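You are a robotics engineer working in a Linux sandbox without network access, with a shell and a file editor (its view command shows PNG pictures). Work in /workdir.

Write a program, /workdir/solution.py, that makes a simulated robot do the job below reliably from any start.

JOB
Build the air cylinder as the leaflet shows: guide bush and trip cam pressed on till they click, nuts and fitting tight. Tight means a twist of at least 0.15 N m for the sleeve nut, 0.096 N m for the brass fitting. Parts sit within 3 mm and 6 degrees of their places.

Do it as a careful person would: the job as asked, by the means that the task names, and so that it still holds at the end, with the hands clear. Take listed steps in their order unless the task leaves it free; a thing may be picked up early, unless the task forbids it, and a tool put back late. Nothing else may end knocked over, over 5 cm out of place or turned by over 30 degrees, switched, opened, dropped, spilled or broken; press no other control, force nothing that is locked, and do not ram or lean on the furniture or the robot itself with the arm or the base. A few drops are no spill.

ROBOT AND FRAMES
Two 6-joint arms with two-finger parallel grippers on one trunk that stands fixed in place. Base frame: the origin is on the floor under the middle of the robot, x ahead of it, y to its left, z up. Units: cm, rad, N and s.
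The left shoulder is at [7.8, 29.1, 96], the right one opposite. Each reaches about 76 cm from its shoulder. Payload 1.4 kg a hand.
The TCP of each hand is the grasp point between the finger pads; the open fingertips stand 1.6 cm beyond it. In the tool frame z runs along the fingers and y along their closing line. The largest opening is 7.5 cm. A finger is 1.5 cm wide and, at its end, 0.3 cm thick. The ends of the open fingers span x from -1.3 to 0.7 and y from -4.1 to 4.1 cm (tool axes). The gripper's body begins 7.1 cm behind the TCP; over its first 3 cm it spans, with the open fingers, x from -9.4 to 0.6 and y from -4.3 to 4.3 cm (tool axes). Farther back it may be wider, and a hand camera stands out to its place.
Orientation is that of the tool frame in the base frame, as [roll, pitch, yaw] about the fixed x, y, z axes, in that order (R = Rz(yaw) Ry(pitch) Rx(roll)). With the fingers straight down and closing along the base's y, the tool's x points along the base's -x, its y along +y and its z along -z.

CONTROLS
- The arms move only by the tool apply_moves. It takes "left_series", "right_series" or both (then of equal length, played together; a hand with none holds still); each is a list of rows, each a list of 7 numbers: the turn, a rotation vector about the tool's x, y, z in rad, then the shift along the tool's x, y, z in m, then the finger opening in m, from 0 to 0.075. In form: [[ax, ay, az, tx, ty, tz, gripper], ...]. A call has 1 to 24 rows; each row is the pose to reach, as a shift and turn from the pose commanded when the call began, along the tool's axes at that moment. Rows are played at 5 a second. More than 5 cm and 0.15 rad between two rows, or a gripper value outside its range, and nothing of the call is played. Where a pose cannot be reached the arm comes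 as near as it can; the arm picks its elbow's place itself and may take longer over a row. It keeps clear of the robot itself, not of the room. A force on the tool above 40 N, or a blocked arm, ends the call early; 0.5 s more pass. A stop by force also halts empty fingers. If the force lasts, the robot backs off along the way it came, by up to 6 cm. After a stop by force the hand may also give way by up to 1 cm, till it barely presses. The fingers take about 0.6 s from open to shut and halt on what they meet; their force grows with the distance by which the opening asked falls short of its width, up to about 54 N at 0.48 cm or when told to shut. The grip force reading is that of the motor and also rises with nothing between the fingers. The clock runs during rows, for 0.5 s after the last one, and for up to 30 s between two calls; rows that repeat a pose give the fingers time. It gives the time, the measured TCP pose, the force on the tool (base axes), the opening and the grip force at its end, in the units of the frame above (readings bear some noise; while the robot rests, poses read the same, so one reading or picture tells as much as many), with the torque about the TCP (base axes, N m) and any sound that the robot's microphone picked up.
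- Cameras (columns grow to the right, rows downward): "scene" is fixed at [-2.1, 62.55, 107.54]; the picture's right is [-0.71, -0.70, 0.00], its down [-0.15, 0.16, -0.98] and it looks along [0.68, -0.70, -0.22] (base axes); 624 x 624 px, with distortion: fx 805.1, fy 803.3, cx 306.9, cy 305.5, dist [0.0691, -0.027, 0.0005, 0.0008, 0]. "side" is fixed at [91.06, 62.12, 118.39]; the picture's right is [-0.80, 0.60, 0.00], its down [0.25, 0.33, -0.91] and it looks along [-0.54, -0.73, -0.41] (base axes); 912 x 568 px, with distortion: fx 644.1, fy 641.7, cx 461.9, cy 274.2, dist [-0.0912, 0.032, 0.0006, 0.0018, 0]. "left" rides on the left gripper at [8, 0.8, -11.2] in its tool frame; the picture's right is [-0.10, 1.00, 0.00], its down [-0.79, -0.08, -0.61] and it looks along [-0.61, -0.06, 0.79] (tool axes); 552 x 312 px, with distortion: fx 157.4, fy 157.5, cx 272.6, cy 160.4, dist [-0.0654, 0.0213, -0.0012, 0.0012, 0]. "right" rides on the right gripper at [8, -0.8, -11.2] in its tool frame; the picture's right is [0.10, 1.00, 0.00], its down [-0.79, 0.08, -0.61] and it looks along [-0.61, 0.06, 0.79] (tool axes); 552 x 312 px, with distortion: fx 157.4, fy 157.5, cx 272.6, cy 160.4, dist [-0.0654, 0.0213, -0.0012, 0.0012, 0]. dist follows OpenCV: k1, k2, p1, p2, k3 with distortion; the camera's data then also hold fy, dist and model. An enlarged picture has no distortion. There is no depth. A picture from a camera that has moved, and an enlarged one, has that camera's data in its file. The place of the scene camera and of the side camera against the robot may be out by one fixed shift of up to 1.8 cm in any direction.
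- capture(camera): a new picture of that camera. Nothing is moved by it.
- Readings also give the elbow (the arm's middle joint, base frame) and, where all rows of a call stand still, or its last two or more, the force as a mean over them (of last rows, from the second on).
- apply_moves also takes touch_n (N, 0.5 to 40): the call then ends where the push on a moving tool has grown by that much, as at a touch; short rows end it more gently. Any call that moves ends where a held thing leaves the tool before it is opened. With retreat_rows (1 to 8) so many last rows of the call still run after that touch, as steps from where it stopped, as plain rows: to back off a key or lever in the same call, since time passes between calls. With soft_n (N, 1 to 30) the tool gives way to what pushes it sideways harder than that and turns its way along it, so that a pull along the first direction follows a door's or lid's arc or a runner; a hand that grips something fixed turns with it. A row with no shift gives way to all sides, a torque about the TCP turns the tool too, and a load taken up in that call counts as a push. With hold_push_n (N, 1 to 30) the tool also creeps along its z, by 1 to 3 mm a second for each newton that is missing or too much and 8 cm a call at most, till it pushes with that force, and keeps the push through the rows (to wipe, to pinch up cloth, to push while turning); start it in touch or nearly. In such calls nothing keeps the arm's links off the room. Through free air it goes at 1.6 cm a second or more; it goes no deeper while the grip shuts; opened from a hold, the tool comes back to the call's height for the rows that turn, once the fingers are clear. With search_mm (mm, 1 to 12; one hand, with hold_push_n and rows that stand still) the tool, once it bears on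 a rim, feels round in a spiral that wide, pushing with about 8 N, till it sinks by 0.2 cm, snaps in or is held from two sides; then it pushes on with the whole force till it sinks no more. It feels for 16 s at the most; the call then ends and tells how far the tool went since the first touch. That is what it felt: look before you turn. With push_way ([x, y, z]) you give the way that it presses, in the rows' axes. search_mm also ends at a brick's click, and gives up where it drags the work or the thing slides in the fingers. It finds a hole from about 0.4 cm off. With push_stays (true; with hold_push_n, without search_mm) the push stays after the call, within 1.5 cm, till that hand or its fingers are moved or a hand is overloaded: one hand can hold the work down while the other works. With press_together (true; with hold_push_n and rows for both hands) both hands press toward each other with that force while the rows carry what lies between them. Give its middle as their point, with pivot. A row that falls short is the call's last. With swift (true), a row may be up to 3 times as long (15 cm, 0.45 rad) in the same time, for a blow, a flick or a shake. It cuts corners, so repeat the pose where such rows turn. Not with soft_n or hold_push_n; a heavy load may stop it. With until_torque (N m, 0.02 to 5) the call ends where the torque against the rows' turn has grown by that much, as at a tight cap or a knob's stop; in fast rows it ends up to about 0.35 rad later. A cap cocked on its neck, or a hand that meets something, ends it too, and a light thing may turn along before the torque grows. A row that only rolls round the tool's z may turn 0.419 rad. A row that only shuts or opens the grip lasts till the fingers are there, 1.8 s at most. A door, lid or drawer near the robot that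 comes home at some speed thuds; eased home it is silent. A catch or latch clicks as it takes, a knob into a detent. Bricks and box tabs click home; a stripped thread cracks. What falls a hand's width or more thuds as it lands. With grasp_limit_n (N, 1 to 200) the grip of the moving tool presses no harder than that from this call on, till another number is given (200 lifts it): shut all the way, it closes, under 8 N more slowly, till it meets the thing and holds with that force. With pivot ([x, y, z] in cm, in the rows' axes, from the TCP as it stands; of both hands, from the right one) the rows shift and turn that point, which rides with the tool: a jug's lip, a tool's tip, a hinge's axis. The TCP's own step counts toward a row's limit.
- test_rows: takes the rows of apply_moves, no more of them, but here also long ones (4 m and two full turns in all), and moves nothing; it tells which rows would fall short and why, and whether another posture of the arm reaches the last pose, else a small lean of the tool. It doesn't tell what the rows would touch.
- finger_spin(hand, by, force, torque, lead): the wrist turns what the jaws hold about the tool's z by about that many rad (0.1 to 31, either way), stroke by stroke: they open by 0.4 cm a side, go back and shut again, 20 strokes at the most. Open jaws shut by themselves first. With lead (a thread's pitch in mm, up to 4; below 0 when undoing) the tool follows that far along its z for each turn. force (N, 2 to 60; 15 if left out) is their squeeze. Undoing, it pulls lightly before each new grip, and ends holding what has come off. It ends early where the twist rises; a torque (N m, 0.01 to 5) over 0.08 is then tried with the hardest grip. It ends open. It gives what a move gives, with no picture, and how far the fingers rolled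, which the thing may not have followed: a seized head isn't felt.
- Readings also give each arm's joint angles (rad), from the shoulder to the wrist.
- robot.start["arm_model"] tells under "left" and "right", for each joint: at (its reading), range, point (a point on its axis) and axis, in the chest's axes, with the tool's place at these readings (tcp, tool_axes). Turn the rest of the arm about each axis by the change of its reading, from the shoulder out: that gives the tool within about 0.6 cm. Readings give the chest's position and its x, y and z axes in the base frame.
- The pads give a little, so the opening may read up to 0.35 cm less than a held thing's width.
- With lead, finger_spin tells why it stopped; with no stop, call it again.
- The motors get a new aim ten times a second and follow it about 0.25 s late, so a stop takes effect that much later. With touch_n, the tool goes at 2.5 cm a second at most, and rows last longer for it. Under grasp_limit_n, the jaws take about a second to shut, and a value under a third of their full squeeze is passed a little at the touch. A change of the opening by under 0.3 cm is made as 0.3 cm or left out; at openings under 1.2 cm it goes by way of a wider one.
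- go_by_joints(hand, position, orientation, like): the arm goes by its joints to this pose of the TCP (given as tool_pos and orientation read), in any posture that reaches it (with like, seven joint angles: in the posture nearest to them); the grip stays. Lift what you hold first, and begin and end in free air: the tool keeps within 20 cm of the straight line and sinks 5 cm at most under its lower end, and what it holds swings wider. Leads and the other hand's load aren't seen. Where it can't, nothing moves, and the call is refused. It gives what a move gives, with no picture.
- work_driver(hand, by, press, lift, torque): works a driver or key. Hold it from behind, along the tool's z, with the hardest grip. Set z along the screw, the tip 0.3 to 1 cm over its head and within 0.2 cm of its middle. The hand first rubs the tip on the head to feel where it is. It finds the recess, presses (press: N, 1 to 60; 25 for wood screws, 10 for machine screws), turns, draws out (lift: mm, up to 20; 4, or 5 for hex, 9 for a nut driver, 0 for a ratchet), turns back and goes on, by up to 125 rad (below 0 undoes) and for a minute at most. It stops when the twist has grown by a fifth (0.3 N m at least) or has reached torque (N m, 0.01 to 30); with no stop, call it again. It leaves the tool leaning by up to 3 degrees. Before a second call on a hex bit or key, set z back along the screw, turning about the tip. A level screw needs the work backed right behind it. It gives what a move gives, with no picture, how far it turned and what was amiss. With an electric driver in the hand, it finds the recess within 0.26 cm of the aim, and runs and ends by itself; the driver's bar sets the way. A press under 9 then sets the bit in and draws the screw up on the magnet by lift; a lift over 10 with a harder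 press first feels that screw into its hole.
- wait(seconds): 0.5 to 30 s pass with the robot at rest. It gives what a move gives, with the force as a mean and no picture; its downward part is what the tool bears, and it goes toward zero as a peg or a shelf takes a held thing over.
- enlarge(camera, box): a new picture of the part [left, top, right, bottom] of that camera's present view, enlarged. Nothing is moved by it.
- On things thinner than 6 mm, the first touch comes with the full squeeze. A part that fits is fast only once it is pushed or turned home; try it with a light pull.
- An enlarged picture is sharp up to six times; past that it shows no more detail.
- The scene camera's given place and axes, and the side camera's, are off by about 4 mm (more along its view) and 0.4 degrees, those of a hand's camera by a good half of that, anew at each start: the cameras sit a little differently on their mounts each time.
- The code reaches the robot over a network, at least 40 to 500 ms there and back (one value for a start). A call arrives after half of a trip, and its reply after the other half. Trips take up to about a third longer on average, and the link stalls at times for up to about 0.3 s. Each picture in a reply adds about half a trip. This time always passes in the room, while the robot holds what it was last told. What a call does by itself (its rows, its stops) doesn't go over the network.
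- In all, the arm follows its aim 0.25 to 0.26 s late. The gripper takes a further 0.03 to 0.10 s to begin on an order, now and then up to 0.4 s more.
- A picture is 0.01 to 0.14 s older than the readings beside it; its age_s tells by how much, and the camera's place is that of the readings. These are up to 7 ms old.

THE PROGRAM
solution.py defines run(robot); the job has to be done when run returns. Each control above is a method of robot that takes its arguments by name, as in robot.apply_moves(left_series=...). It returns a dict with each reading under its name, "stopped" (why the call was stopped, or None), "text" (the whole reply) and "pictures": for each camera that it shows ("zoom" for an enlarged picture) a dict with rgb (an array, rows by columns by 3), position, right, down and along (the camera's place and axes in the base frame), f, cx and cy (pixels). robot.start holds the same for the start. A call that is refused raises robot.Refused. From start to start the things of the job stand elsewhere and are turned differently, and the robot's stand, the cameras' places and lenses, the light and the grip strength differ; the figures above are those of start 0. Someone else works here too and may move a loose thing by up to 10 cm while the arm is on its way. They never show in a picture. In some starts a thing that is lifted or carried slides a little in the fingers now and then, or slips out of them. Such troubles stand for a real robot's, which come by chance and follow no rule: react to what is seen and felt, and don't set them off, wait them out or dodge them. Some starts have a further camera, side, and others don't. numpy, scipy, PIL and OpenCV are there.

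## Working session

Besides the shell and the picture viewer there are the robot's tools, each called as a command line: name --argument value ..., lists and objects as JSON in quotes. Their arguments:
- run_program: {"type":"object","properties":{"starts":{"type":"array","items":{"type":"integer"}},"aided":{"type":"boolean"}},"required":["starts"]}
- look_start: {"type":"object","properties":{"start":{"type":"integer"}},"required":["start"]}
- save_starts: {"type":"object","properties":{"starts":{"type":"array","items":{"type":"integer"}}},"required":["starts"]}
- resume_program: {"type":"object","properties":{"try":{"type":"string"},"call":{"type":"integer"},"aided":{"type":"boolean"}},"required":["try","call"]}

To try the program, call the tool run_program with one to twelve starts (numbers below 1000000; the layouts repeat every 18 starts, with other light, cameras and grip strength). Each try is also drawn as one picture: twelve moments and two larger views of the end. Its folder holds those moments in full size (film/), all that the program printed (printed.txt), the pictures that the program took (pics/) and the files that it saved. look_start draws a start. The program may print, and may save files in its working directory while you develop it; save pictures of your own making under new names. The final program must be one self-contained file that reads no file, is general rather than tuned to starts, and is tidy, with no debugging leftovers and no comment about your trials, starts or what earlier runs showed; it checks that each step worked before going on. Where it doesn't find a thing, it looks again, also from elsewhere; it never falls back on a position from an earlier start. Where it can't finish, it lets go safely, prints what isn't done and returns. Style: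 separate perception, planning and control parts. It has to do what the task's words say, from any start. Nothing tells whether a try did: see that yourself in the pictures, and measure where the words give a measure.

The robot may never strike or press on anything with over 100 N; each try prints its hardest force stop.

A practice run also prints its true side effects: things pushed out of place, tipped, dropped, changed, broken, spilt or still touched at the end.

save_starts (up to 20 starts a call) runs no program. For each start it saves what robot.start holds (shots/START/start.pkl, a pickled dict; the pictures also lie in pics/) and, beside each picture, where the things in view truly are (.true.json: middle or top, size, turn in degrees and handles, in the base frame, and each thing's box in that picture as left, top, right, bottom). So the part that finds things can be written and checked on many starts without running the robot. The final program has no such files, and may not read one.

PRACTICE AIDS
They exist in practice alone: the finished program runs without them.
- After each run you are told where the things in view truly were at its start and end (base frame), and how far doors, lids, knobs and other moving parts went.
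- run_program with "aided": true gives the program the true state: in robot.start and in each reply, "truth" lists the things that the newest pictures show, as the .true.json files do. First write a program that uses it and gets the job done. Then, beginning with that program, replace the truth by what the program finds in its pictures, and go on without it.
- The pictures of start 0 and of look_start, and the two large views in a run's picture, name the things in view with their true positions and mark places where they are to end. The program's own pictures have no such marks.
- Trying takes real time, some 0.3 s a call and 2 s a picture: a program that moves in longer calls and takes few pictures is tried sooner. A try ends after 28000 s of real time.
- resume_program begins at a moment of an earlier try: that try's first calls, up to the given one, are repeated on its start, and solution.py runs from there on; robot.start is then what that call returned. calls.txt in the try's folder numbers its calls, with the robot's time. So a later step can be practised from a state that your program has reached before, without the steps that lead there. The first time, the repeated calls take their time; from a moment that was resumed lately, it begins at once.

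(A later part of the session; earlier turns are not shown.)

```bash
cd /workdir; cut -c1-260 runs/021_start6/log.txt | head -120
```

```text
 420  377 #272 [l t90 l90 r6 c1.6 at [ 0.   0.  14.5]]
 423  431 #273 travel left 3 q [-0.547  0.585  2.023 -1.069  0.234 -0.085] lag [-0.032 -0.066 -0.064  0.    -0.001 -0.004]
 425  431 #275 hand left doubt 0.21 share 0.61 found 297 [ 0.093  0.059 -0.021  0.001  0.001 -0.001]
 427  431 #277 lying guide bush merit 1.03 [ 0.03  -0.03   0.034 -0.012 -0.008 -0.001] | at [ 0.06 -0.08 14.5 ] tilt 0.8 | true [ 0.   0.  14.5] tilt 0
 431  437 #279 settle left [0.017 0.046 0.017]
 434  439 #280 grip width 2.18 of 2.30 force 34.5
 439  441 #281 bear 0 W [-1.4   1.5   0.5   0.03 -0.01 -0.01] dq [-0.    -0.002  0.001 -0.002 -0.002  0.003] tau [-0.223  0.171 -0.301  0.04  -0.003 -0.03 ]
 439  441 #281    moved [ 0.141  0.107  0.121 -0.002 -0.005  0.002] 0 | true [ 0.1 -0.1 14.6] yaw 53.0 tilt 0 
 445  443 #282 bear 4 W [ 0.8  -0.6   1.5  -0.03 -0.02 -0.01] dq [ 0.001  0.003  0.008  0.045 -0.002  0.006] tau [0.023 0.922 0.844 0.423 0.018 0.007]
 445  443 #282    moved [-0.001  0.141 -0.126  0.002 -0.     0.001] 0 | true [ 0.   0.  14.5] yaw 53.0 tilt 0 
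 450  445 #283 bear 4 W [ 1.1  -1.1   4.2   0.03  0.03  0.02] dq [ 0.     0.005  0.006  0.084 -0.003  0.004] tau [0.127 2.383 1.918 1.007 0.028 0.014]
 450  445 #283    moved [-0.07   0.26  -0.232  0.003 -0.004  0.002] 0 | true [-0.1  0.  14.5] yaw 53.0 tilt 1 
 455  447 #284 bear 8 W [ 3.7  -2.9   6.8  -0.03 -0.02 -0.02] dq [-0.     0.009  0.01   0.138 -0.004  0.005] tau [0.141 4.07  3.74  1.81  0.092 0.008]
 455  447 #284    moved [-0.15   0.31  -0.38   0.003 -0.004  0.002] 0 | true [-0.1  0.1 14.5] yaw 53.0 tilt 1 
 464  449 #287 bear 8 W [ 0.5  -2.4   7.8   0.   -0.01  0.01] dq [-0.001  0.008  0.011  0.138 -0.006  0.005] tau [ 0.95   4.439  3.348  1.915 -0.199  0.079]
 464  449 #287    moved [-0.022  0.293 -0.441  0.006 -0.002  0.004] 0 | true [ 0.   0.  14.5] yaw 53.0 tilt 1 
 472  451 #290 bear 8 W [ 0.6  -0.3   7.   -0.04  0.02 -0.01] dq [-0.001  0.009  0.01   0.138  0.003  0.002] tau [-0.05   3.942  2.8    1.685  0.036  0.057]
 472  451 #290    moved [-0.101  0.163 -0.413  0.006 -0.002 -0.   ] 0 | true [ 0.   0.  14.5] yaw 53.0 tilt 1 
 483  454 #293 bear 11 W [ 2.6  -2.4   8.6  -0.05 -0.01 -0.05] dq [-0.     0.014  0.012  0.193  0.004  0.003] tau [ 0.302  5.02   4.126  2.197 -0.008  0.054]
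 483  454 #293    moved [-0.253  0.246 -0.69   0.006  0.005  0.002] 0 | true [-0.1  0.1 14.5] yaw 53.0 tilt 1 
 487  456 #294 bear 11 W [ 1.4  -1.5  11.3   0.02  0.01  0.  ] dq [-0.002  0.016  0.014  0.216  0.002  0.002] tau [0.232 6.376 4.701 2.728 0.003 0.037]
 487  456 #294    moved [-0.254  0.258 -0.779  0.008  0.007 -0.   ] 0 | true [-0.1  0.  14.5] yaw 53.0 tilt 1 
 492  458 #295 bear 14 W [ 2.2  -0.3  13.2  -0.05 -0.03  0.03] dq [-0.002  0.019  0.017  0.247  0.005  0.   ] tau [-0.629  7.506  5.492  3.248  0.27   0.003]
 492  458 #295    moved [-0.307  0.283 -1.016  0.013  0.012  0.001] 0 | true [-0.1  0.  14.5] yaw 53.0 tilt 1 
 497  459 #296 bear 14 W [ 0.2  -0.1  14.6  -0.05 -0.08 -0.03] dq [ 0.001  0.021  0.018  0.253 -0.004  0.002] tau [ 0.01   8.214  5.595  3.55  -0.009  0.029]
 497  459 #296    moved [-0.268  0.285 -1.057  0.015  0.014  0.004] 0 | true [-0.1  0.  14.5] yaw 53.0 tilt 1 
 503  461 #297 bear 17 W [ 1.8  -1.1  14.9  -0.07 -0.02  0.02] dq [ 0.001  0.022  0.018  0.294 -0.005  0.003] tau [-0.109  8.462  6.149  3.658  0.113  0.069]
 503  461 #297    moved [-0.407  0.315 -1.214  0.015  0.013  0.002] 0 | true [-0.1  0.1 14.5] yaw 53.0 tilt 1 
 512  464 #300 bear 17 W [ 3.9  -2.   16.9  -0.06 -0.05 -0.04] dq [ 0.001  0.025  0.017  0.325 -0.002  0.004] tau [-0.335  9.717  7.461  4.243  0.199  0.011]
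 512  464 #300    moved [-0.379  0.456 -1.303  0.014  0.016  0.01 ] 0 | true [-0.1  0.1 14.5] yaw 53.0 tilt 1 
 522  466 #303 bear 20 W [ 0.4  -0.1  20.7  -0.05 -0.01 -0.05] dq [ 0.001  0.027  0.024  0.351 -0.011  0.009] tau [-0.037 11.522  7.811  4.942 -0.005  0.096]
 522  466 #303    moved [-0.302  0.441 -1.483  0.016  0.023  0.011] 0 | true [-0.1  0.  14.4] yaw 54.0 tilt 1 
 527  468 #304 bear 20 W [-3.    2.2  19.5  -0.05 -0.05 -0.03] dq [ 0.003  0.028  0.024  0.348 -0.007  0.008] tau [ 0.003 10.637  6.356  4.512 -0.122  0.097]
 527  468 #304    moved [-0.303  0.392 -1.444  0.017  0.023  0.013] 0 | true [ 0.   0.  14.4] yaw 54.0 tilt 0 
 536  470 #305    reply: stopped in row 7 (left hand): the arm was blocked (hand on something outside); the commanded pose is now the measured one {}
 536  470 #305 bear 24 W [ 4.3  -4.    1.6  -0.08 -0.11  0.05] dq [0. 0. 0. 0. 0. 0.] tau [ 0.383  1.401  2.204  0.762  0.086 -0.016]
 536  470 #305    moved [-0.154  0.376  0.086 -0.021 -0.039  0.016] 0 | true [-0.1  0.1 14.8] yaw 54.0 tilt 3 
 554  476 #307 bear 24 W [ 12.2  -10.7   17.6   -0.1   -0.1   -0.05] dq [ 0.004  0.03   0.014  0.273 -0.005 -0.006] tau [ 0.99  10.721 10.526  4.752  0.167  0.03 ]
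 554  476 #307    moved [-1.032  0.583 -1.233  0.005 -0.023  0.007] 0 | true [-0.7  0.1 14.6] yaw 53.0 tilt 4 
 575  483 #309 opening 3.7 [0.0, 2.2, 2.1]
```

```bash
cd /workdir; ls runs/021_start6/pics | tail -20; cat src/87_fastening.py; cat src/62_turning.py; cat src/27_hand.py src/28_job.py
```

```text
322_zoom.json
322_zoom.png
323_zoom.json
323_zoom.png
325_zoom.json
325_zoom.png
326_zoom.json
326_zoom.png
328_zoom.json
328_zoom.png
329_zoom.json
329_zoom.png
335_zoom.json
335_zoom.png
336_zoom.json
336_zoom.png
338_zoom.json
338_zoom.png
340_zoom.json
340_zoom.png


# =============================================================================================
# Control: pressing and screwing
# =============================================================================================

HARDEST = 200


class Wrench:
    """A hand that screws a part on, stroke by stroke.

    height is how far the part should still be above its place, and turned how far the fingers have
    taken it round.
    """

    def __init__(self, stroke, part):
        self.stroke, self.part, self.arm = stroke, part, stroke.hold.arm
        shift = part.pose[:3, 3] - part.place.pose[:3, 3]
        self.centre = part.place.pose[:3, 3] + np.clip(shift, -0.1, 0.1) * [1, 1, 0]
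        self.seated_tool = shifted(stroke.hold.tool, self.centre - stroke.hold.station.pose[:3, 3])
        self.height = float(np.clip(shift[2], 0, part.place.travel))
        self.loose, self.angle, self.turned = self.height > part.place.travel - 0.15, 0.0, 0.0

    def tool(self, angle, push=0.0):
        return turned(shifted(self.seated_tool, Z_AXIS * (self.height - push)), rotation(Z_AXIS * angle), self.centre)

    def arc(self, end, step, push=0.0):
        angles = np.linspace(self.angle, end, int(abs(end - self.angle) / step) + 2)
        return [self.tool(angle, push) for angle in angles[1:-1]] + [self.tool(end)]

    def measure_angle(self):
        middle = (self.stroke.start + self.stroke.end) / 2
        self.angle = middle + difference(self.arm.pose, self.tool(middle))[5]

    def regrip(self, angle):
        """Opens the fingers, swings to an angle and grips."""
        way = [self.arm.command, *self.arm.commands_through(self.arc(angle, 0.25), 3.0, 0.3)]
        squeeze = self.part.kind.squeeze if self.loose and not self.turned else HARDEST
        gripped = self.arm.shut(squeeze, self.stroke.hold.width, way + way[-1:] * 2, self.stroke.opening, swift=True)
        self.measure_angle()
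        if not gripped:
            raise Setback(f"the fingers did not close on the {self.part.kind.name}")

    def turn(self, start, torque, most=np.inf):
        """Makes one stroke from an angle, of at most so much. Gives its length and whether the torque ended it."""
        self.regrip(start)
        start, push = self.angle, 0.25 if self.loose and self.turned < 4 else 0.12
        self.arm.glide(*self.arc(max(self.stroke.end, start - most), 0.135, push), turn_step=0.149, until_torque=torque)
        self.measure_angle()
        length, stop = max(0.0, start - self.angle), self.arm.stop
        self.turned, self.height = self.turned + length, max(0.0, self.height - length * PITCH / (2 * np.pi))
        note("turn", "%.2f total %.1f height %.2f" % (length, self.turned, self.height), "limit %.2f" % torque, bool(stop), "off", difference(self.arm.pose, self.tool(self.angle))[:3], "F", self.arm.reading("wrist_force"), "T", self.arm.reading("torque"), trace_truth(self.part.kind, self.part.pose, self.arm))
        if stop and "torque" not in stop and "out of reach" not in stop:
            raise Setback(f"a stroke on the {self.part.kind.name} was stopped")
        return length, "torque" in stop

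    def let_go(self):
        self.arm.open(self.stroke.opening)
        self.arm.glide(*self.arc(0.0, 0.135), turn_step=0.149)


class Fastener:
    """Presses and screws home the parts that rest in their places."""

    SHORT, GUARD_TORQUE, EARLY = 0.08, 0.12, 0.45

    def __init__(self, rig, scene, handler, inspector):
        self.rig, self.scene, self.handler, self.inspector = rig, scene, handler, inspector

    def see_in_place(self, hold, part):
        """Finds a part from over a hold. One that isn't fast yet, and has left its place, is loose again."""
        place = part.place
        poses = [part.pose] + [pose for pose in (place.rest, place.pose) if abs(pose[2, 3] - part.pose[2, 3]) > 0.3]
        if part.fast:
            self.inspector.look(hold.arm, part, poses)
            return
        part.place = None
        self.handler.see_under(hold, part, poses)
        if place.misfit(part.pose) > 2:
            raise Setback(f"the {part.kind.name} has left its place")
        part.place = place

    def press(self, part):
        """Presses a part down, harder and harder, till it clicks."""
        hold, clicks = pressing_hold(part.place, self.rig.arms, self.scene.bodies(part)), self.rig.clicks
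        if not hold:
            raise Setback(f"no hand can press the {part.kind.name}")
        with self.handler.visit(hold) as arm:
            self.see_in_place(hold, part)
            self.handler.reach(hold, shifted(hold.tool, (part.pose - hold.station.pose)[:3, 3]), (0.1, 0.1, 0.15))
            if not arm.shut(HARDEST, hold.width):
                raise Setback(f"the fingers did not close on the {part.kind.name}")
            for force in (16, 22, 28, 34):
                arm.glide(shifted(arm.pose, -Z_AXIS * force / 11), step=0.2, touch_n=force)
                note("pressed", force, "z %.2f" % (arm.pose[2, 3] - hold.tool[2, 3]), "F", arm.reading("wrist_force"), self.rig.clicks, trace_truth(part.kind, part.pose, arm))
                arm.glide(arm.pose)
                if self.rig.clicks > clicks:
                    break
            else:
                raise Setback(f"the {part.kind.name} does not click")
        part.pose, part.fast = part.place.pose, True
        self.see_in_place(hold, part)

    @contextlib.contextmanager
    def wrench_on(self, part):
        """Puts a hand round a threaded part; afterwards takes it off and sees the part."""
        height = np.clip(part.pose[2, 3] - part.place.pose[2, 3], 0.15, part.place.travel)
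        stroke = best_stroke(part.place, height, self.rig.arms, self.scene.bodies(part))
        if not stroke:
            raise Setback(f"no hand can turn the {part.kind.name}")
        note("STROKE", describe(stroke.hold), "%.2f %.2f" % (stroke.start, stroke.end))
        with self.handler.visit(stroke.hold):
            self.see_in_place(stroke.hold, part)
            wrench = Wrench(stroke, part)
            self.handler.reach(stroke.hold, wrench.tool(0.0), (0.1, 0.1, 0.15))
            try:
                yield wrench
            finally:
                wrench.let_go()
                part.pose = shifted(part.place.pose, Z_AXIS * wrench.height)
        self.see_in_place(stroke.hold, part)

    @staticmethod
    def check_height(part, most):
        if part.pose[2, 3] - part.place.pose[2, 3] > most:
            raise Setback(f"the {part.kind.name} has not gone down")
        part.fast = True

    def run_down(self, part):
        """Screws a nut on till it is about to bear, since one that bears alone would tip the cap."""
        with self.wrench_on(part) as wrench:
            early_stops = 0
            while wrench.height > self.SHORT + 0.005 and early_stops < 3:
                length, stopped = wrench.turn(wrench.stroke.start, self.GUARD_TORQUE * (1 + early_stops / 2),
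                                              (wrench.height - self.SHORT) * 2 * np.pi / PITCH)
                if stopped and wrench.height < 0.2:
                    break
                early_stops = early_stops + 1 if length < self.EARLY else 0
        self.check_height(part, 0.25)

    def tighten(self, part):
        """Screws a part on till the twist stops two strokes running. Gives how far it went.

        Where no stop comes though the part must be down, the fingers slip first, and less twist is asked.
        """
        with self.wrench_on(part) as wrench:
            stroke, stops, slipped = wrench.stroke, 0, 0
            enough = (wrench.height / PITCH + 1) * 2 * np.pi
            for _ in range(int(enough / (stroke.start - stroke.end)) + 12):
                start = max(stroke.end + 0.8, (stroke.start + stroke.end) / 2) if stops else stroke.start
                torque = part.place.twist * (2.2, 1.6, 1.15)[min(slipped // 2, 2)]
                length, stopped = wrench.turn(min(start, stroke.start), torque)
                slipped += wrench.turned > enough and not stopped
                stops = stops + 1 if stopped and length < self.EARLY else int(stopped)
                if stops == 2:
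                    break
            else:
                raise Setback(f"the {part.kind.name} does not get tight")
        self.check_height(part, 0.17)
        return wrench.turned


# =============================================================================================
# Planning: pressing and screwing
# =============================================================================================

def firm_grips(kind):
    grips, costs = grips_of(kind)
    return grips[costs < 0.45], costs[costs < 0.45]


def pressing_hold(place, arms, bodies):
    """The hold with which to press a part home from where it rests, or None."""
    grips, grip_costs = firm_grips(place.kind)
    holds = cheapest_holds([Station(place.kind, place.rest, arms, Obstacles(bodies), grips)], grip_costs)[1]
    return holds and holds[0]


def longest_run(flags):
    """The indices of the longest run of true flags round a circle."""
    order = (np.arange(len(flags)) + np.argmin(flags)) % len(flags)
    return max((list(run) for flag, run in itertools.groupby(order, key=flags.__getitem__) if flag), key=len, default=[])


class Stroke:
    """A way to screw a part on: the hold to come and go by, the opening between the grips, and the
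    angles about the part's axis, from the hold, at which the tool starts and ends."""

    PLAY, GAP = 0.45, 0.2

    def __init__(self, hold, start, end):
        self.hold, self.start, self.end = hold, start, end
        self.opening = hold.width + 2 * self.PLAY


def best_stroke(place, height, arms, bodies):
    """The longest stroke with a firm grip on a part that stands up to a height above its place, or None."""
    kind, room, (grips, grip_costs) = place.kind, Obstacles(bodies), firm_grips(place.kind)
    seat = Station(kind, place.pose, arms, room, grips, least_rise=height - 0.5)
    entry = Station(kind, shifted(place.pose, Z_AXIS * height), arms, room, grips[:1])
    opening, step, reached = kind.width + 2 * Stroke.PLAY, kind.spins[1], np.isfinite(seat.guesses)
    weights = np.array([1 / (1 + grip_costs + 0.5 * dislike(arm, seat.tools).max(1)) for arm in arms])

    def widened(hold, angle, way):
        for _ in range(3):
            tool = turned(hold.tool, rotation(Z_AXIS * (angle + way * step / 4)), place.pose[:3, 3])
            if all(is_free(hold.arm, shifted(tool, -Z_AXIS * sink), opening, room, Stroke.GAP) for sink in (0, height)):
                angle += way * step / 4
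        return angle

    best, best_worth, hopes = None, 0.0, reached.sum(2) * weights
    for choice in zip(*np.unravel_index(np.argsort(-hopes, axis=None), hopes.shape)):
        if hopes[choice] <= best_worth * 1.05:
            break
        arm, tools = arms[choice[0]], seat.tools[choice[1]]
        run = longest_run([flag and is_free(arm, tool, opening, room, Stroke.GAP)
                           for flag, tool in zip(reached[choice], tools)])
        if len(run) > 1 and len(run) * weights[choice] > best_worth:
            for index in np.argsort(np.abs(np.arange(len(run)) - len(run) / 2)):
                hold = entry.examine(arm, shifted(tools[run[index]], Z_AXIS * height), 0)
                if hold:
                    best, best_worth = (hold, (len(run) - 1 - index) * step, -index * step), len(run) * weights[choice]
                    break
    return best and Stroke(best[0], widened(best[0], best[1], 1), widened(best[0], best[2], -1))


# The hand in its tool frame. A finger's section is (z, back x, front x, inner y, outer y), with y
# counted outward from the pad.
FINGER_SECTIONS = [(1.6, -0.6, 0.49, 0.0, 0.29), (0.0, -2.03, 0.5, 0.01, 0.57), (-1.12, -3.04, 0.5, 0.09, 0.77),
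                   (-2.3, -4.09, 0.5, 0.15, 1.26), (-3.7, -5.9, 0.55, 0.22, 2.0), (-4.9, -9.3, 0.6, 0.28, 2.65),
                   (-6.7, -9.3, 0.6, 0.3, 2.7)]
FINGERTIP, FULL_OPENING = 1.6, 7.5


def finger_shape(side):
    """A finger, with the edges that make its outline for the hand's own camera."""
    finger = Shape()
    levels = [[(back, side * inner, z), (front, side * outer, z), (front, side * inner, z), (back, side * outer, z)]
              for z, back, front, inner, outer in FINGER_SECTIONS]
    for low, high in zip(levels, levels[1:]):
        finger.add_hull(low + high)
    finger.lines = [(low[i], high[i]) for low, high in zip(levels[:3], levels[1:]) for i in (0, 1)]
    finger.lines += [(levels[0][2], levels[0][0]), (levels[0][2], levels[0][1])]
    return finger


def palm_shape():
    palm = Shape().add_box((-9.4, 0.6), (-4.3, 4.3), (-8.4, -6.2), edges=False)
    palm.add_box((-9.3, -7.0), (-1.5, 1.5), (-10.8, -8.4), edges=False)
    return palm.add_round([(2.9, -19.2), (2.9, -8.4)], (-4.4, 0), edges=False, sides=10)


def camera_arm_shape(offset):
    """The hand's camera on its stalk, offset along the closing line."""
    stalk = Shape().add_box((-1.5, 7.5), sorted((-0.5 * offset, 1.7 * offset)), (-12.9, -11.7), edges=False)
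    return stalk.add_hull([(x, offset + y, z) for y in (-1.3, 1.3)
                           for x, z in ((8.1, -13.8), (10.3, -12.2), (9.1, -10.4), (7.0, -11.9))])


FINGERS, PALM = {side: finger_shape(side) for side in (-1, 1)}, palm_shape()


def finger_bodies(pose, opening):
    return [(finger, pose @ frame((0, side * opening / 2, 0))) for side, finger in FINGERS.items()]


class Place:
    """Where a part belongs in the cylinder.

    foot is the height of its lower end there. On its way down that end first meets something at the
    height mouth (a part of the kind guide, or the fixture), and below caught it can no longer miss.
    Let go from up to drop higher, it comes to rest travel above its place; from there it is screwed
    to a twist (N m) or else pressed till it clicks. slack is how far off it may be seen: sideways,
    in height and in tilt.
    """

    def __init__(self, kind, at, foot, mouth, guide=None, caught=None, drop=0.0, travel=0.0, twist=None,
                 slack=(0.25, 0.2, 0.1)):
        self.kind, self.mouth, self.guide = kind, mouth, guide
        self.drop, self.travel, self.twist = drop, travel, twist
        self.pose, self.rest = kind.standing(*at, foot), kind.standing(*at, foot + travel)
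        self.depth = mouth - foot - travel
        self.caught = self.depth - (min(0.35, self.depth / 2) if caught is None else mouth - caught)
        self.slack = np.array(slack)

    def misfit(self, pose):
        """How far a pose is from those in which the part rests or sits here, in units of the slack."""
        shift = pose[:3, 3] - self.pose[:3, 3]
        tilt = np.arccos(np.clip(abs(pose[2, 2]) if self.kind.reversible else pose[2, 2], -1, 1))
        return max(np.array([norm(shift[:2]), max(shift[2] - self.travel, -shift[2]), tilt]) / self.slack)


AXIS, CAP_TOP, PISTON_TOP, PITCH = (0.0, 0.0), 13.2, 16.6, 0.1
PLACES = [Place(RING, AXIS, RECESS_FLOOR, BLOCK_TOP, drop=3.6),
          Place(BARREL, AXIS, RECESS_FLOOR, BLOCK_TOP, drop=2.9, slack=(0.3, 0.25, 0.06)),
          Place(PISTON, AXIS, 4.2, 11.6, guide=BARREL, slack=(0.45, 0.3, 0.07)),
          Place(SPRING, AXIS, 5.6, PISTON_TOP, guide=PISTON, drop=3.6, slack=(0.9, 0.8, 0.4)),
          Place(CAP, AXIS, 11.2, PISTON_TOP, caught=TIE_ROD_TOP - 0.4, drop=0.3, slack=(0.25, 0.25, 0.06)),
          Place(BUSH, AXIS, 13.42, PISTON_TOP, guide=PISTON, travel=0.1, slack=(0.25, 0.3, 0.12)),
          *[Place(WASHER, at, CAP_TOP, TIE_ROD_TOP, drop=0.6, slack=(0.25, 0.25, 0.2)) for at in TIE_RODS],
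          *[Place(NUT, at, 13.57, TIE_ROD_TOP, travel=0.63, twist=0.15, slack=(0.3, 0.22, 0.14)) for at in TIE_RODS],
          Place(CAM, AXIS, 15.6, PISTON_TOP, guide=BUSH, travel=0.1, slack=(0.3, 0.3, 0.12)),
          Place(FITTING, PORT, 2.5, PORT_TOP, travel=0.3, twist=0.096, slack=(0.3, 0.22, 0.14))]
```

```bash
cd /workdir; cat src/25_parts.py src/20_kit.py src/70_arm.py
```

```text
GREY = np.array([0.38, 0.19, 0.42])


class Kind:
    """One sort of part, as it sits in the cylinder: z points up and the origin is at half its height.

    tint holds the ranges of its colour, as tint_of gives it. solids are profiles of (radius, height
    over the foot), and rims are further circles to be seen on it. band (low, high, width) is where
    it is gripped, with a force of squeeze. rests are the tilts from upright at which it lies still
    on a flat top. A reversible part fits either way up.
    """

    SPINS = np.radians(np.arange(0, 360, 15))

    def __init__(self, name, tint, solids, rims, band, rests, squeeze, reversible=False, plate=None, slender=False,
                 clarity=0.55, leans=np.arange(-180, 180, 10)):
        self.name, self.tint, self.rests = name, np.array(tint, np.float32), rests
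        self.squeeze, self.reversible, self.round, self.clarity = squeeze, reversible, plate is None, clarity
        self.grey = bool(((self.tint[:, 0] < GREY) & (GREY < self.tint[:, 1] + 0.1)).all())
        self.height = solids[-1][-1][1]
        half = self.height / 2
        self.band, self.width = (band[0] - half, band[1] - half), band[2]
        self.knob = plate and (plate - half, half, 2 * solids[0][0][0])
        self.leans = np.radians(leans)
        self.spins = self.SPINS if self.round else self.SPINS[::6]
        self.shape = Shape().add_rims([(r, z - half) for r, z in rims])
        for profile in solids:
            self.shape.add_round([(r, z - half) for r, z in profile])
        if plate:
            self.shape.add_box((-self.width / 2, self.width / 2), (-self.width / 2, self.width / 2),
                               (-half, plate - half), bevel=0.1)
            for at in TIE_RODS:
                self.shape.add_rims([(0.41, plate - half), (0.35, -half)], at)
        self.corners = np.vstack([hull.corners for hull in self.shape.hulls])
        self.radius = float(np.linalg.norm(self.corners, axis=1).max())
        self.clouds = [(cloud(self.shape.skin(0.35)), 0.0)]
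        self.heart, self.bulk = np.zeros(3), self.shape
        if slender:
            self.heart, self.bulk = Z_AXIS * (0.6 - half), Shape()
            for profile in solids[:2]:
                self.bulk.add_round([(r, z - 0.6) for r, z in profile])
        probes = np.random.default_rng(0).uniform(-1, 1, (6000, 3)) * (np.abs(self.corners).max(0) + 1.2)
        depth = self.bulk.distance(probes)
        self.core = probes[depth < -0.1][:60] + self.heart
        self.shell = probes[(depth > 0.5) & (depth < 1.1)][:60] + self.heart

    def standing(self, x, y, foot):
        return frame((x, y, foot + self.height / 2))


UPRIGHT, FLAT, INVERTED = 0.0, np.pi / 2, np.pi
ANY, BRASS = (-9, 9), ((0.15, 0.75), (-9, -0.3), (-9, 9))
RING = Kind("buffer ring", ((0.74, 1.4), (-1.6, -0.3), ANY), [[(1.5, 0), (1.6, 0.1), (1.6, 0.9), (1.5, 1.0)]],
            [(0.75, 1.0), (0.75, 0)], (0.1, 0.9, 3.2), (UPRIGHT,), 5, reversible=True,
            leans=np.arange(-90, 90, 2.5))
BARREL = Kind("barrel", ((0.08, 0.33), (0.11, 0.28), (-0.45, 0.45)), [[(2.2, 0), (2.2, 8.4)]],
              [(1.97, 8.4), (1.97, 0)], (0.1, 8.3, 4.4), (UPRIGHT, FLAT), 15, reversible=True, clarity=0.41)
PISTON = Kind("piston", ((0.08, 0.44), (0.11, 0.26), ANY),
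              [[(1.85, 0), (1.85, 0.3), (1.85, 0.9), (1.85, 1.2)], [(0.825, 1.2), (0.825, 1.7)],
               [(0.58, 1.7), (0.58, 12.22), (0.4, 12.4)]], [], (4.0, 12.2, 1.16), (UPRIGHT, FLAT + 0.115), 30,
              slender=True)
SPRING = Kind("spring", ((0.6, 9), (-0.15, 0.3), ANY), [[(1.2, 0), (1.2, 5.9)]], [], (0.1, 5.8, 2.4),
              (UPRIGHT, FLAT), 10, reversible=True, clarity=0.48)
CAP = Kind("front cap", ((-0.5, 0.1), (0.45, 1.0), ANY), [[(1.3, 2.0), (1.3, 3.2)]], [(0.93, 3.2), (0.83, 0)],
           (0, 1.9, 5.8), (UPRIGHT, FLAT), 25, plate=2.0)
BUSH = Kind("guide bush", BRASS, [[(0.78, 0), (0.78, 1.0)], [(1.15, 1.0), (1.15, 1.9)]], [(0.65, 1.9), (0.65, 0)],
            (1.0, 1.9, 2.3), (UPRIGHT, FLAT, INVERTED), 20)
WASHER = Kind("washer", ((0.3, 0.45), (0.12, 0.24), (0.4, 9)), [[(0.8, 0), (0.8, 0.4)]], [(0.36, 0.4), (0.36, 0)],
              (0, 0.4, 1.6), (UPRIGHT,), 15, reversible=True)
NUT = Kind("sleeve nut", ((0.13, 0.46), (0.05, 0.28), (-9, -0.3)), [[(0.7, 0), (0.7, 1.8)], [(1.1, 1.8), (1.1, 3.0)]],
           [(0.43, 0), (0.33, 3.0)], (1.8, 3.0, 2.2), (UPRIGHT, FLAT, INVERTED), 20)
CAM = Kind("trip cam", ((0.44, 0.66), (-9, -0.55), (-0.3, 9)), [[(1.2, 0), (1.2, 1.6), (0.7, 2.4)]], [(0.75, 0)],
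           (0, 1.6, 2.4), (UPRIGHT, FLAT), 20)
FITTING = Kind("brass fitting", BRASS, [[(0.45, 0), (0.45, 0.7)], [(0.9, 0.7), (0.9, 2.3)], [(0.75, 2.3), (0.75, 3.0)],
                                        [(0.7, 3.0), (0.7, 3.3)]], [], (0.7, 2.3, 1.8), (UPRIGHT, FLAT, INVERTED), 20)

# =============================================================================================
# The kit: dimensions of the mat, the fixture and the parts
# =============================================================================================

MAT_X, MAT_Y, TABLE_Z, TABLE_FRONT = (-20.0, 13.0), (-28.0, 28.0), -0.8, -23.8
WASHER_PEGS, PEG_TOP = [(-12.5, y) for y in (7.8, 2.6, -2.6, -7.8)], 0.9
BUSH_HOLDER, FITTING_HOLDER = (-13.5, 22.5), (1.5, -15.0)
PRINTED_CIRCLES = ([(7, 22.5, 2.145), (5, 15, 1.475), (-2.5, 22.5, 2.47), (*BUSH_HOLDER, 1.42),
                    (-14, 15, 1.872), (*FITTING_HOLDER, 1.365), (1.5, -22, 1.475)]
                   + [(x, y, 1.365) for x in (-6.5, -13.5) for y in (-15, -22)]
                   + [(x, y, 1.075) for x, y in WASHER_PEGS])
PRINTED_SQUARE, PRINT_Z, PRINT_WIDTH = (-5.0, 15.0, 3.172), 0.02, 0.11
TIE_RODS = [(x, y) for x in (2.2, -2.2) for y in (2.2, -2.2)]
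PLATE, TIE_ROD_TOP, BLOCK_TOP, RECESS_FLOOR = (4.7, 9.1, 1.42), 14.7, 3.8, 3.2
PORT, PORT_TOP = (0.0, -6.4), 3.14


def printed_pattern():
    pattern = Shape()
    pattern.rims = [(x, y, r, PRINT_Z) for x, y, r in PRINTED_CIRCLES]
    x, y, half = PRINTED_SQUARE
    corners = [(x + a * half, y + b * half, PRINT_Z) for a, b in ((-1, -1), (1, -1), (1, 1), (-1, 1))]
    pattern.lines = [(corners[i], corners[i - 1]) for i in range(4)]
    return pattern


def fixture_shape():
    """The base with its tie rods, and the pegs and holders that stand on the mat."""
    shape = Shape().add_box((-4.7, 4.7), (-9.1, 9.1), (0, 1.42), edges=False)
    shape.add_box((-2.9, 2.9), (-2.9, 2.9), (1.42, BLOCK_TOP), bevel=0.1).add_rims([(2.39, BLOCK_TOP)])
    shape.add_box((-1.4, 1.4), (-7.8, -2.9), (1.42, PORT_TOP)).add_rims([(0.56, PORT_TOP)], PORT)
    for at in TIE_RODS:
        shape.add_round([(0.29, BLOCK_TOP), (0.29, TIE_ROD_TOP - 0.14), (0.17, TIE_ROD_TOP)], at, sides=10)
    for x, y in itertools.product((-1, 1), repeat=2):
        shape.add_box(sorted((3.4 * x, 5.7 * x)), sorted((7.9 * y, 10.1 * y)), (0, 1.0), edges=False)
    for at in WASHER_PEGS:
        shape.add_round([(0.56, 0), (0.56, PEG_TOP)], at, sides=10)
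        shape.add_round([(0.29, PEG_TOP), (0.29, 1.55)], at, edges=False, sides=6)
    shape.add_round([(1.15, 0), (1.15, 1.0)], BUSH_HOLDER)
    shape.add_round([(1.05, 0), (1.05, 0.75)], FITTING_HOLDER)
    return shape


def tray_shape():
    """The tray with its heap of cloths; the origin is at the middle of the wall that faces the mat."""
    tray = Shape().add_box((-22.6, 22.6), (0, 30), (TABLE_Z, 5.2), edges=False)
    tray.add_hull([(x, y, 5.2) for x in (-22, 22) for y in (2.5, 29)] + [(x, y, 15) for x in (-18, 18) for y in (10, 25)])
    tray.lines = [((-20, y, 5.2), (20, y, 5.2)) for y in (0, 30)] + [((x, 3, 5.2), (x, 27, 5.2)) for x in (-22.6, 22.6)]
    return tray


def leaflet_shape():
    """The leaflet on its stand; the origin is at the middle of its lower edge."""
    corners = [(0, -21, -0.5), (0, 21, -0.5), (14.5, 21, 25.7), (14.5, -21, 25.7)]
    leaflet = Shape().add_hull(corners + [(x, y, TABLE_Z) for x in (0, 17) for y in (-21, 21)])
    leaflet.lines = [(corners[i], corners[i - 1]) for i in range(4)]
    return leaflet


PATTERN, FIXTURE, TRAY, LEAFLET = printed_pattern(), fixture_shape(), tray_shape(), leaflet_shape()
MAT = Shape().add_box(MAT_X, MAT_Y, (TABLE_Z, 0))
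TABLE = Shape().add_box((TABLE_FRONT, 45), (-65, 68), (-4, TABLE_Z), edges=False)
SHIRTS = Shape().add_box((-22, 15), (-61, -30), (TABLE_Z, 3.6), edges=False)
TRUNK = Shape().add_box((-7, 16.3), (-43, 43), (79.4, 85.7)).add_box((-6, 5), (-5, 5), (85.7, 170), edges=False)


# =============================================================================================
# Control: the arms
# =============================================================================================

class Setback(Exception):
    """A step did not go as planned."""


class Arm:
    """Moves one arm, and knows from its readings where it is.

    held is the Part in its fingers, held_pose that part's pose in the tool frame, and good_grip tells
    whether it may be put in like that. stop tells why the last move ended early, and shunned lists
    the poses of the tool in which something has failed.
    """

    ROWS_PER_CALL = 22

    def __init__(self, rig, side, kit_origin):
        start = rig.robot.start
        self.rig, self.side = rig, side
        self.chain = Chain(start["arm_model"][side], np.array(start["chest position"], float))
        self.kinematics = Kinematics(self.chain, kit_origin)
        self.command, self.asked_opening, self.trim = self.read_pose, self.opening, np.zeros(6)
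        self.mount = inverse(self.read_pose) @ camera_pose(start["pictures"][side])
        self.body = ArmBody(self.kinematics, np.copysign(0.8, self.chain.base[1]))
        self.held, self.held_pose, self.good_grip = None, np.eye(4), True
        self.stop, self.shunned = "", []

    def reading(self, name):
        return self.rig.readings[f"{self.side}_{name}"]

    @property
    def read_pose(self):
        return frame(self.reading("tool_pos"), Rotation.from_euler("xyz", self.reading("orientation")).as_matrix())

    @property
    def angles(self):
        return self.chain.angles(self.read_pose)

    @property
    def pose(self):
        return self.kinematics.pose(self.angles)

    @property
    def opening(self):
        return self.reading("grip_width")

    @property
    def load(self):
        return placed(self.held_pose, self.held.kind.clouds) if self.held else []

    def bodies(self):
        return self.body.hand_bodies(self.pose, self.opening) + self.body.limb_bodies(self.angles)

    def play(self, commands, openings=None, **options):
        """Plays commanded poses of the base frame. Tells whether all were played."""
        openings = [self.asked_opening] * len(commands) if openings is None else openings
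        for first in range(0, len(commands), self.ROWS_PER_CALL):
            batch, start = list(zip(commands, openings))[first:first + self.ROWS_PER_CALL], self.command
            steps = [(inverse(start) @ command, opening) for command, opening in batch]
            rows = [[*rotation_vector(step[:3, :3]), *step[:3, 3] / 100, opening / 100] for step, opening in steps]
            reply = self.rig.call("apply_moves", **{f"{self.side}_series": np.array(rows).tolist()}, **options)
            self.command, self.asked_opening = batch[-1]
            self.stop = reply["stopped"] or next((key for key in reply if "out of reach" in key), "")
            if "row's line" in self.stop:
                self.command = min(line_of_poses(start, self.command, 0.02, 0.1),
                                   key=lambda pose: norm(pose[:3, 3] - self.reading("tool_pos")))
            elif self.stop:
                self.command, self.trim = self.read_pose, np.zeros(6)
            self.check_load()
            if self.stop:
                return False
        return True

    def check_load(self):
        part = self.held
        if part and "left the tool" in self.stop:
            self.rig.call("wait", seconds=1.5)
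        if part and self.opening < 0.2:
            self.held, part.losses = None, part.losses + 1
            raise Setback(f"the {part.kind.name} slipped out of the fingers")

    def command_for(self, pose):
        angles = self.kinematics.angles(pose)
        if self.chain.leeway(angles) < -0.05:
            raise Setback(f"the {self.side} arm cannot reach there")
        return self.chain.pose(angles + self.trim)

    def sweep(self, corners):
        """Goes through the corners of a way in joint space, easing in and out of each leg."""
        commands = []
        for a, b in zip(corners, corners[1:]):
            poses = [self.chain.pose(angles) for angles in np.linspace(a, b, 9)]
            steps = np.array([difference(p, q) for p, q in zip(poses, poses[1:])])
            rows = 8 * max(np.linalg.norm(steps[:, :3], axis=1).max() / 4.0,
                           np.linalg.norm(steps[:, 3:], axis=1).max() / 0.135, np.abs(b - a).max() / 8 / 0.2)
            speeds = np.minimum(1, 0.45 * np.minimum(np.arange(1, rows + 3), np.arange(1, rows + 3)[::-1]))
            shares = np.cumsum(speeds) / speeds.sum() if rows > 0.4 else [1.0]
            commands += [self.chain.pose(a + (b - a) * share) for share in shares]
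        return self.play(commands)

    def travel(self, goal_angles, obstacles):
        """Takes the arm through free air to a posture."""
        load, width = self.load, self.opening
        corners = PathFinder(lambda angles: obstacles.clearance(self.body.clouds(angles, width, load), 5.0, -1.0),
                             self.chain.low + 0.06, self.chain.high - 0.06, self.angles, goal_angles).path()
        if corners is None:
            raise Setback(f"no free way for the {self.side} arm")
        self.trim = np.zeros(6)
        if not self.sweep([self.chain.angles(self.command), *corners[1:]]):
            raise Setback(f"the {self.side} arm was stopped on its way")
        lag = difference(self.read_pose, self.command)
        note("travel", self.side, len(corners), "q", self.angles, "lag", lag)
        if norm(lag[:3]) > 0.3 or norm(lag[3:]) > 0.015:
            self.command = self.read_pose

    def commands_through(self, goals, step, turn_step):
        """Commands that take the tool in straight lines through poses of the kit frame."""
        corners = [self.command, *map(self.command_for, goals)]
        return [pose for a, b in zip(corners, corners[1:]) for pose in line_of_poses(a, b, step, turn_step)]

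    def glide(self, *goals, step=1.0, turn_step=0.1, **options):
        return self.play(self.commands_through(goals, step, turn_step), **options)

    def settle(self, goal, tolerance, point=(0, 0, 0)):
        """Trims the command till a point of the tool frame is within tolerance (along x, y and z) of
        where it is with the tool at the goal. Each try comes from above, so that the joints' friction
        acts as it will on the way down."""
        for gain in (0.8, 0.6, 0.6, 0.5, 0.5):
            miss = transform(goal, point) - transform(self.pose, point)
            note("settle", self.side, miss)
            if norm(miss / tolerance) < 1:
                break
            self.trim += self.kinematics.angles(shifted(goal, gain * miss)) - self.kinematics.angles(goal)
            if not self.glide(*(shifted(goal, Z_AXIS * rise) for rise in (0.5, 0.5, 0.25, 0))):
                break

    def open(self, opening):
        if abs(opening - self.asked_opening) > 0.05:
            self.play([self.command], [min(opening, FULL_OPENING)])

    def shut(self, squeeze, width, way=(), opening=0.0, **options):
        """Grips, after going a way of commands at an opening. Tells whether the fingers met about a width."""
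        self.play([*way, (way or [self.command])[-1]], [opening] * len(way) + [0], grasp_limit_n=squeeze, **options)
        if self.opening > width + 0.15:
            self.play([self.command] * 3, [0] * 3)
        note("grip", "width %.2f of %.2f" % (self.opening, width), "force", self.reading("gripper_force"))
        return -0.5 < self.opening - width < 0.7


class Rig:
    """The robot with its two arms, its latest readings and the number of clicks it has heard."""

    def __init__(self, robot, kit_origin):
        self.robot, self.readings, self.clicks = robot, dict(robot.start), 0
        self.arms = [Arm(self, side, kit_origin) for side in ("left", "right")]

    def call(self, control, **arguments):
        try:
            reply = getattr(self.robot, control)(**arguments)
        except self.robot.Refused as refusal:
            raise Setback(f"{control} was refused: {refusal}") from refusal
        self.readings.update(reply)
        self.clicks += any(sound in str(reply.get("heard")) for sound in ("snap", "click"))
        trace_call(self, control, arguments, reply)
        return reply

    def other(self, arm):
        return self.arms[1 - self.arms.index(arm)]

    def holder(self):
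        return next((arm for arm in self.arms if arm.held), None)
```

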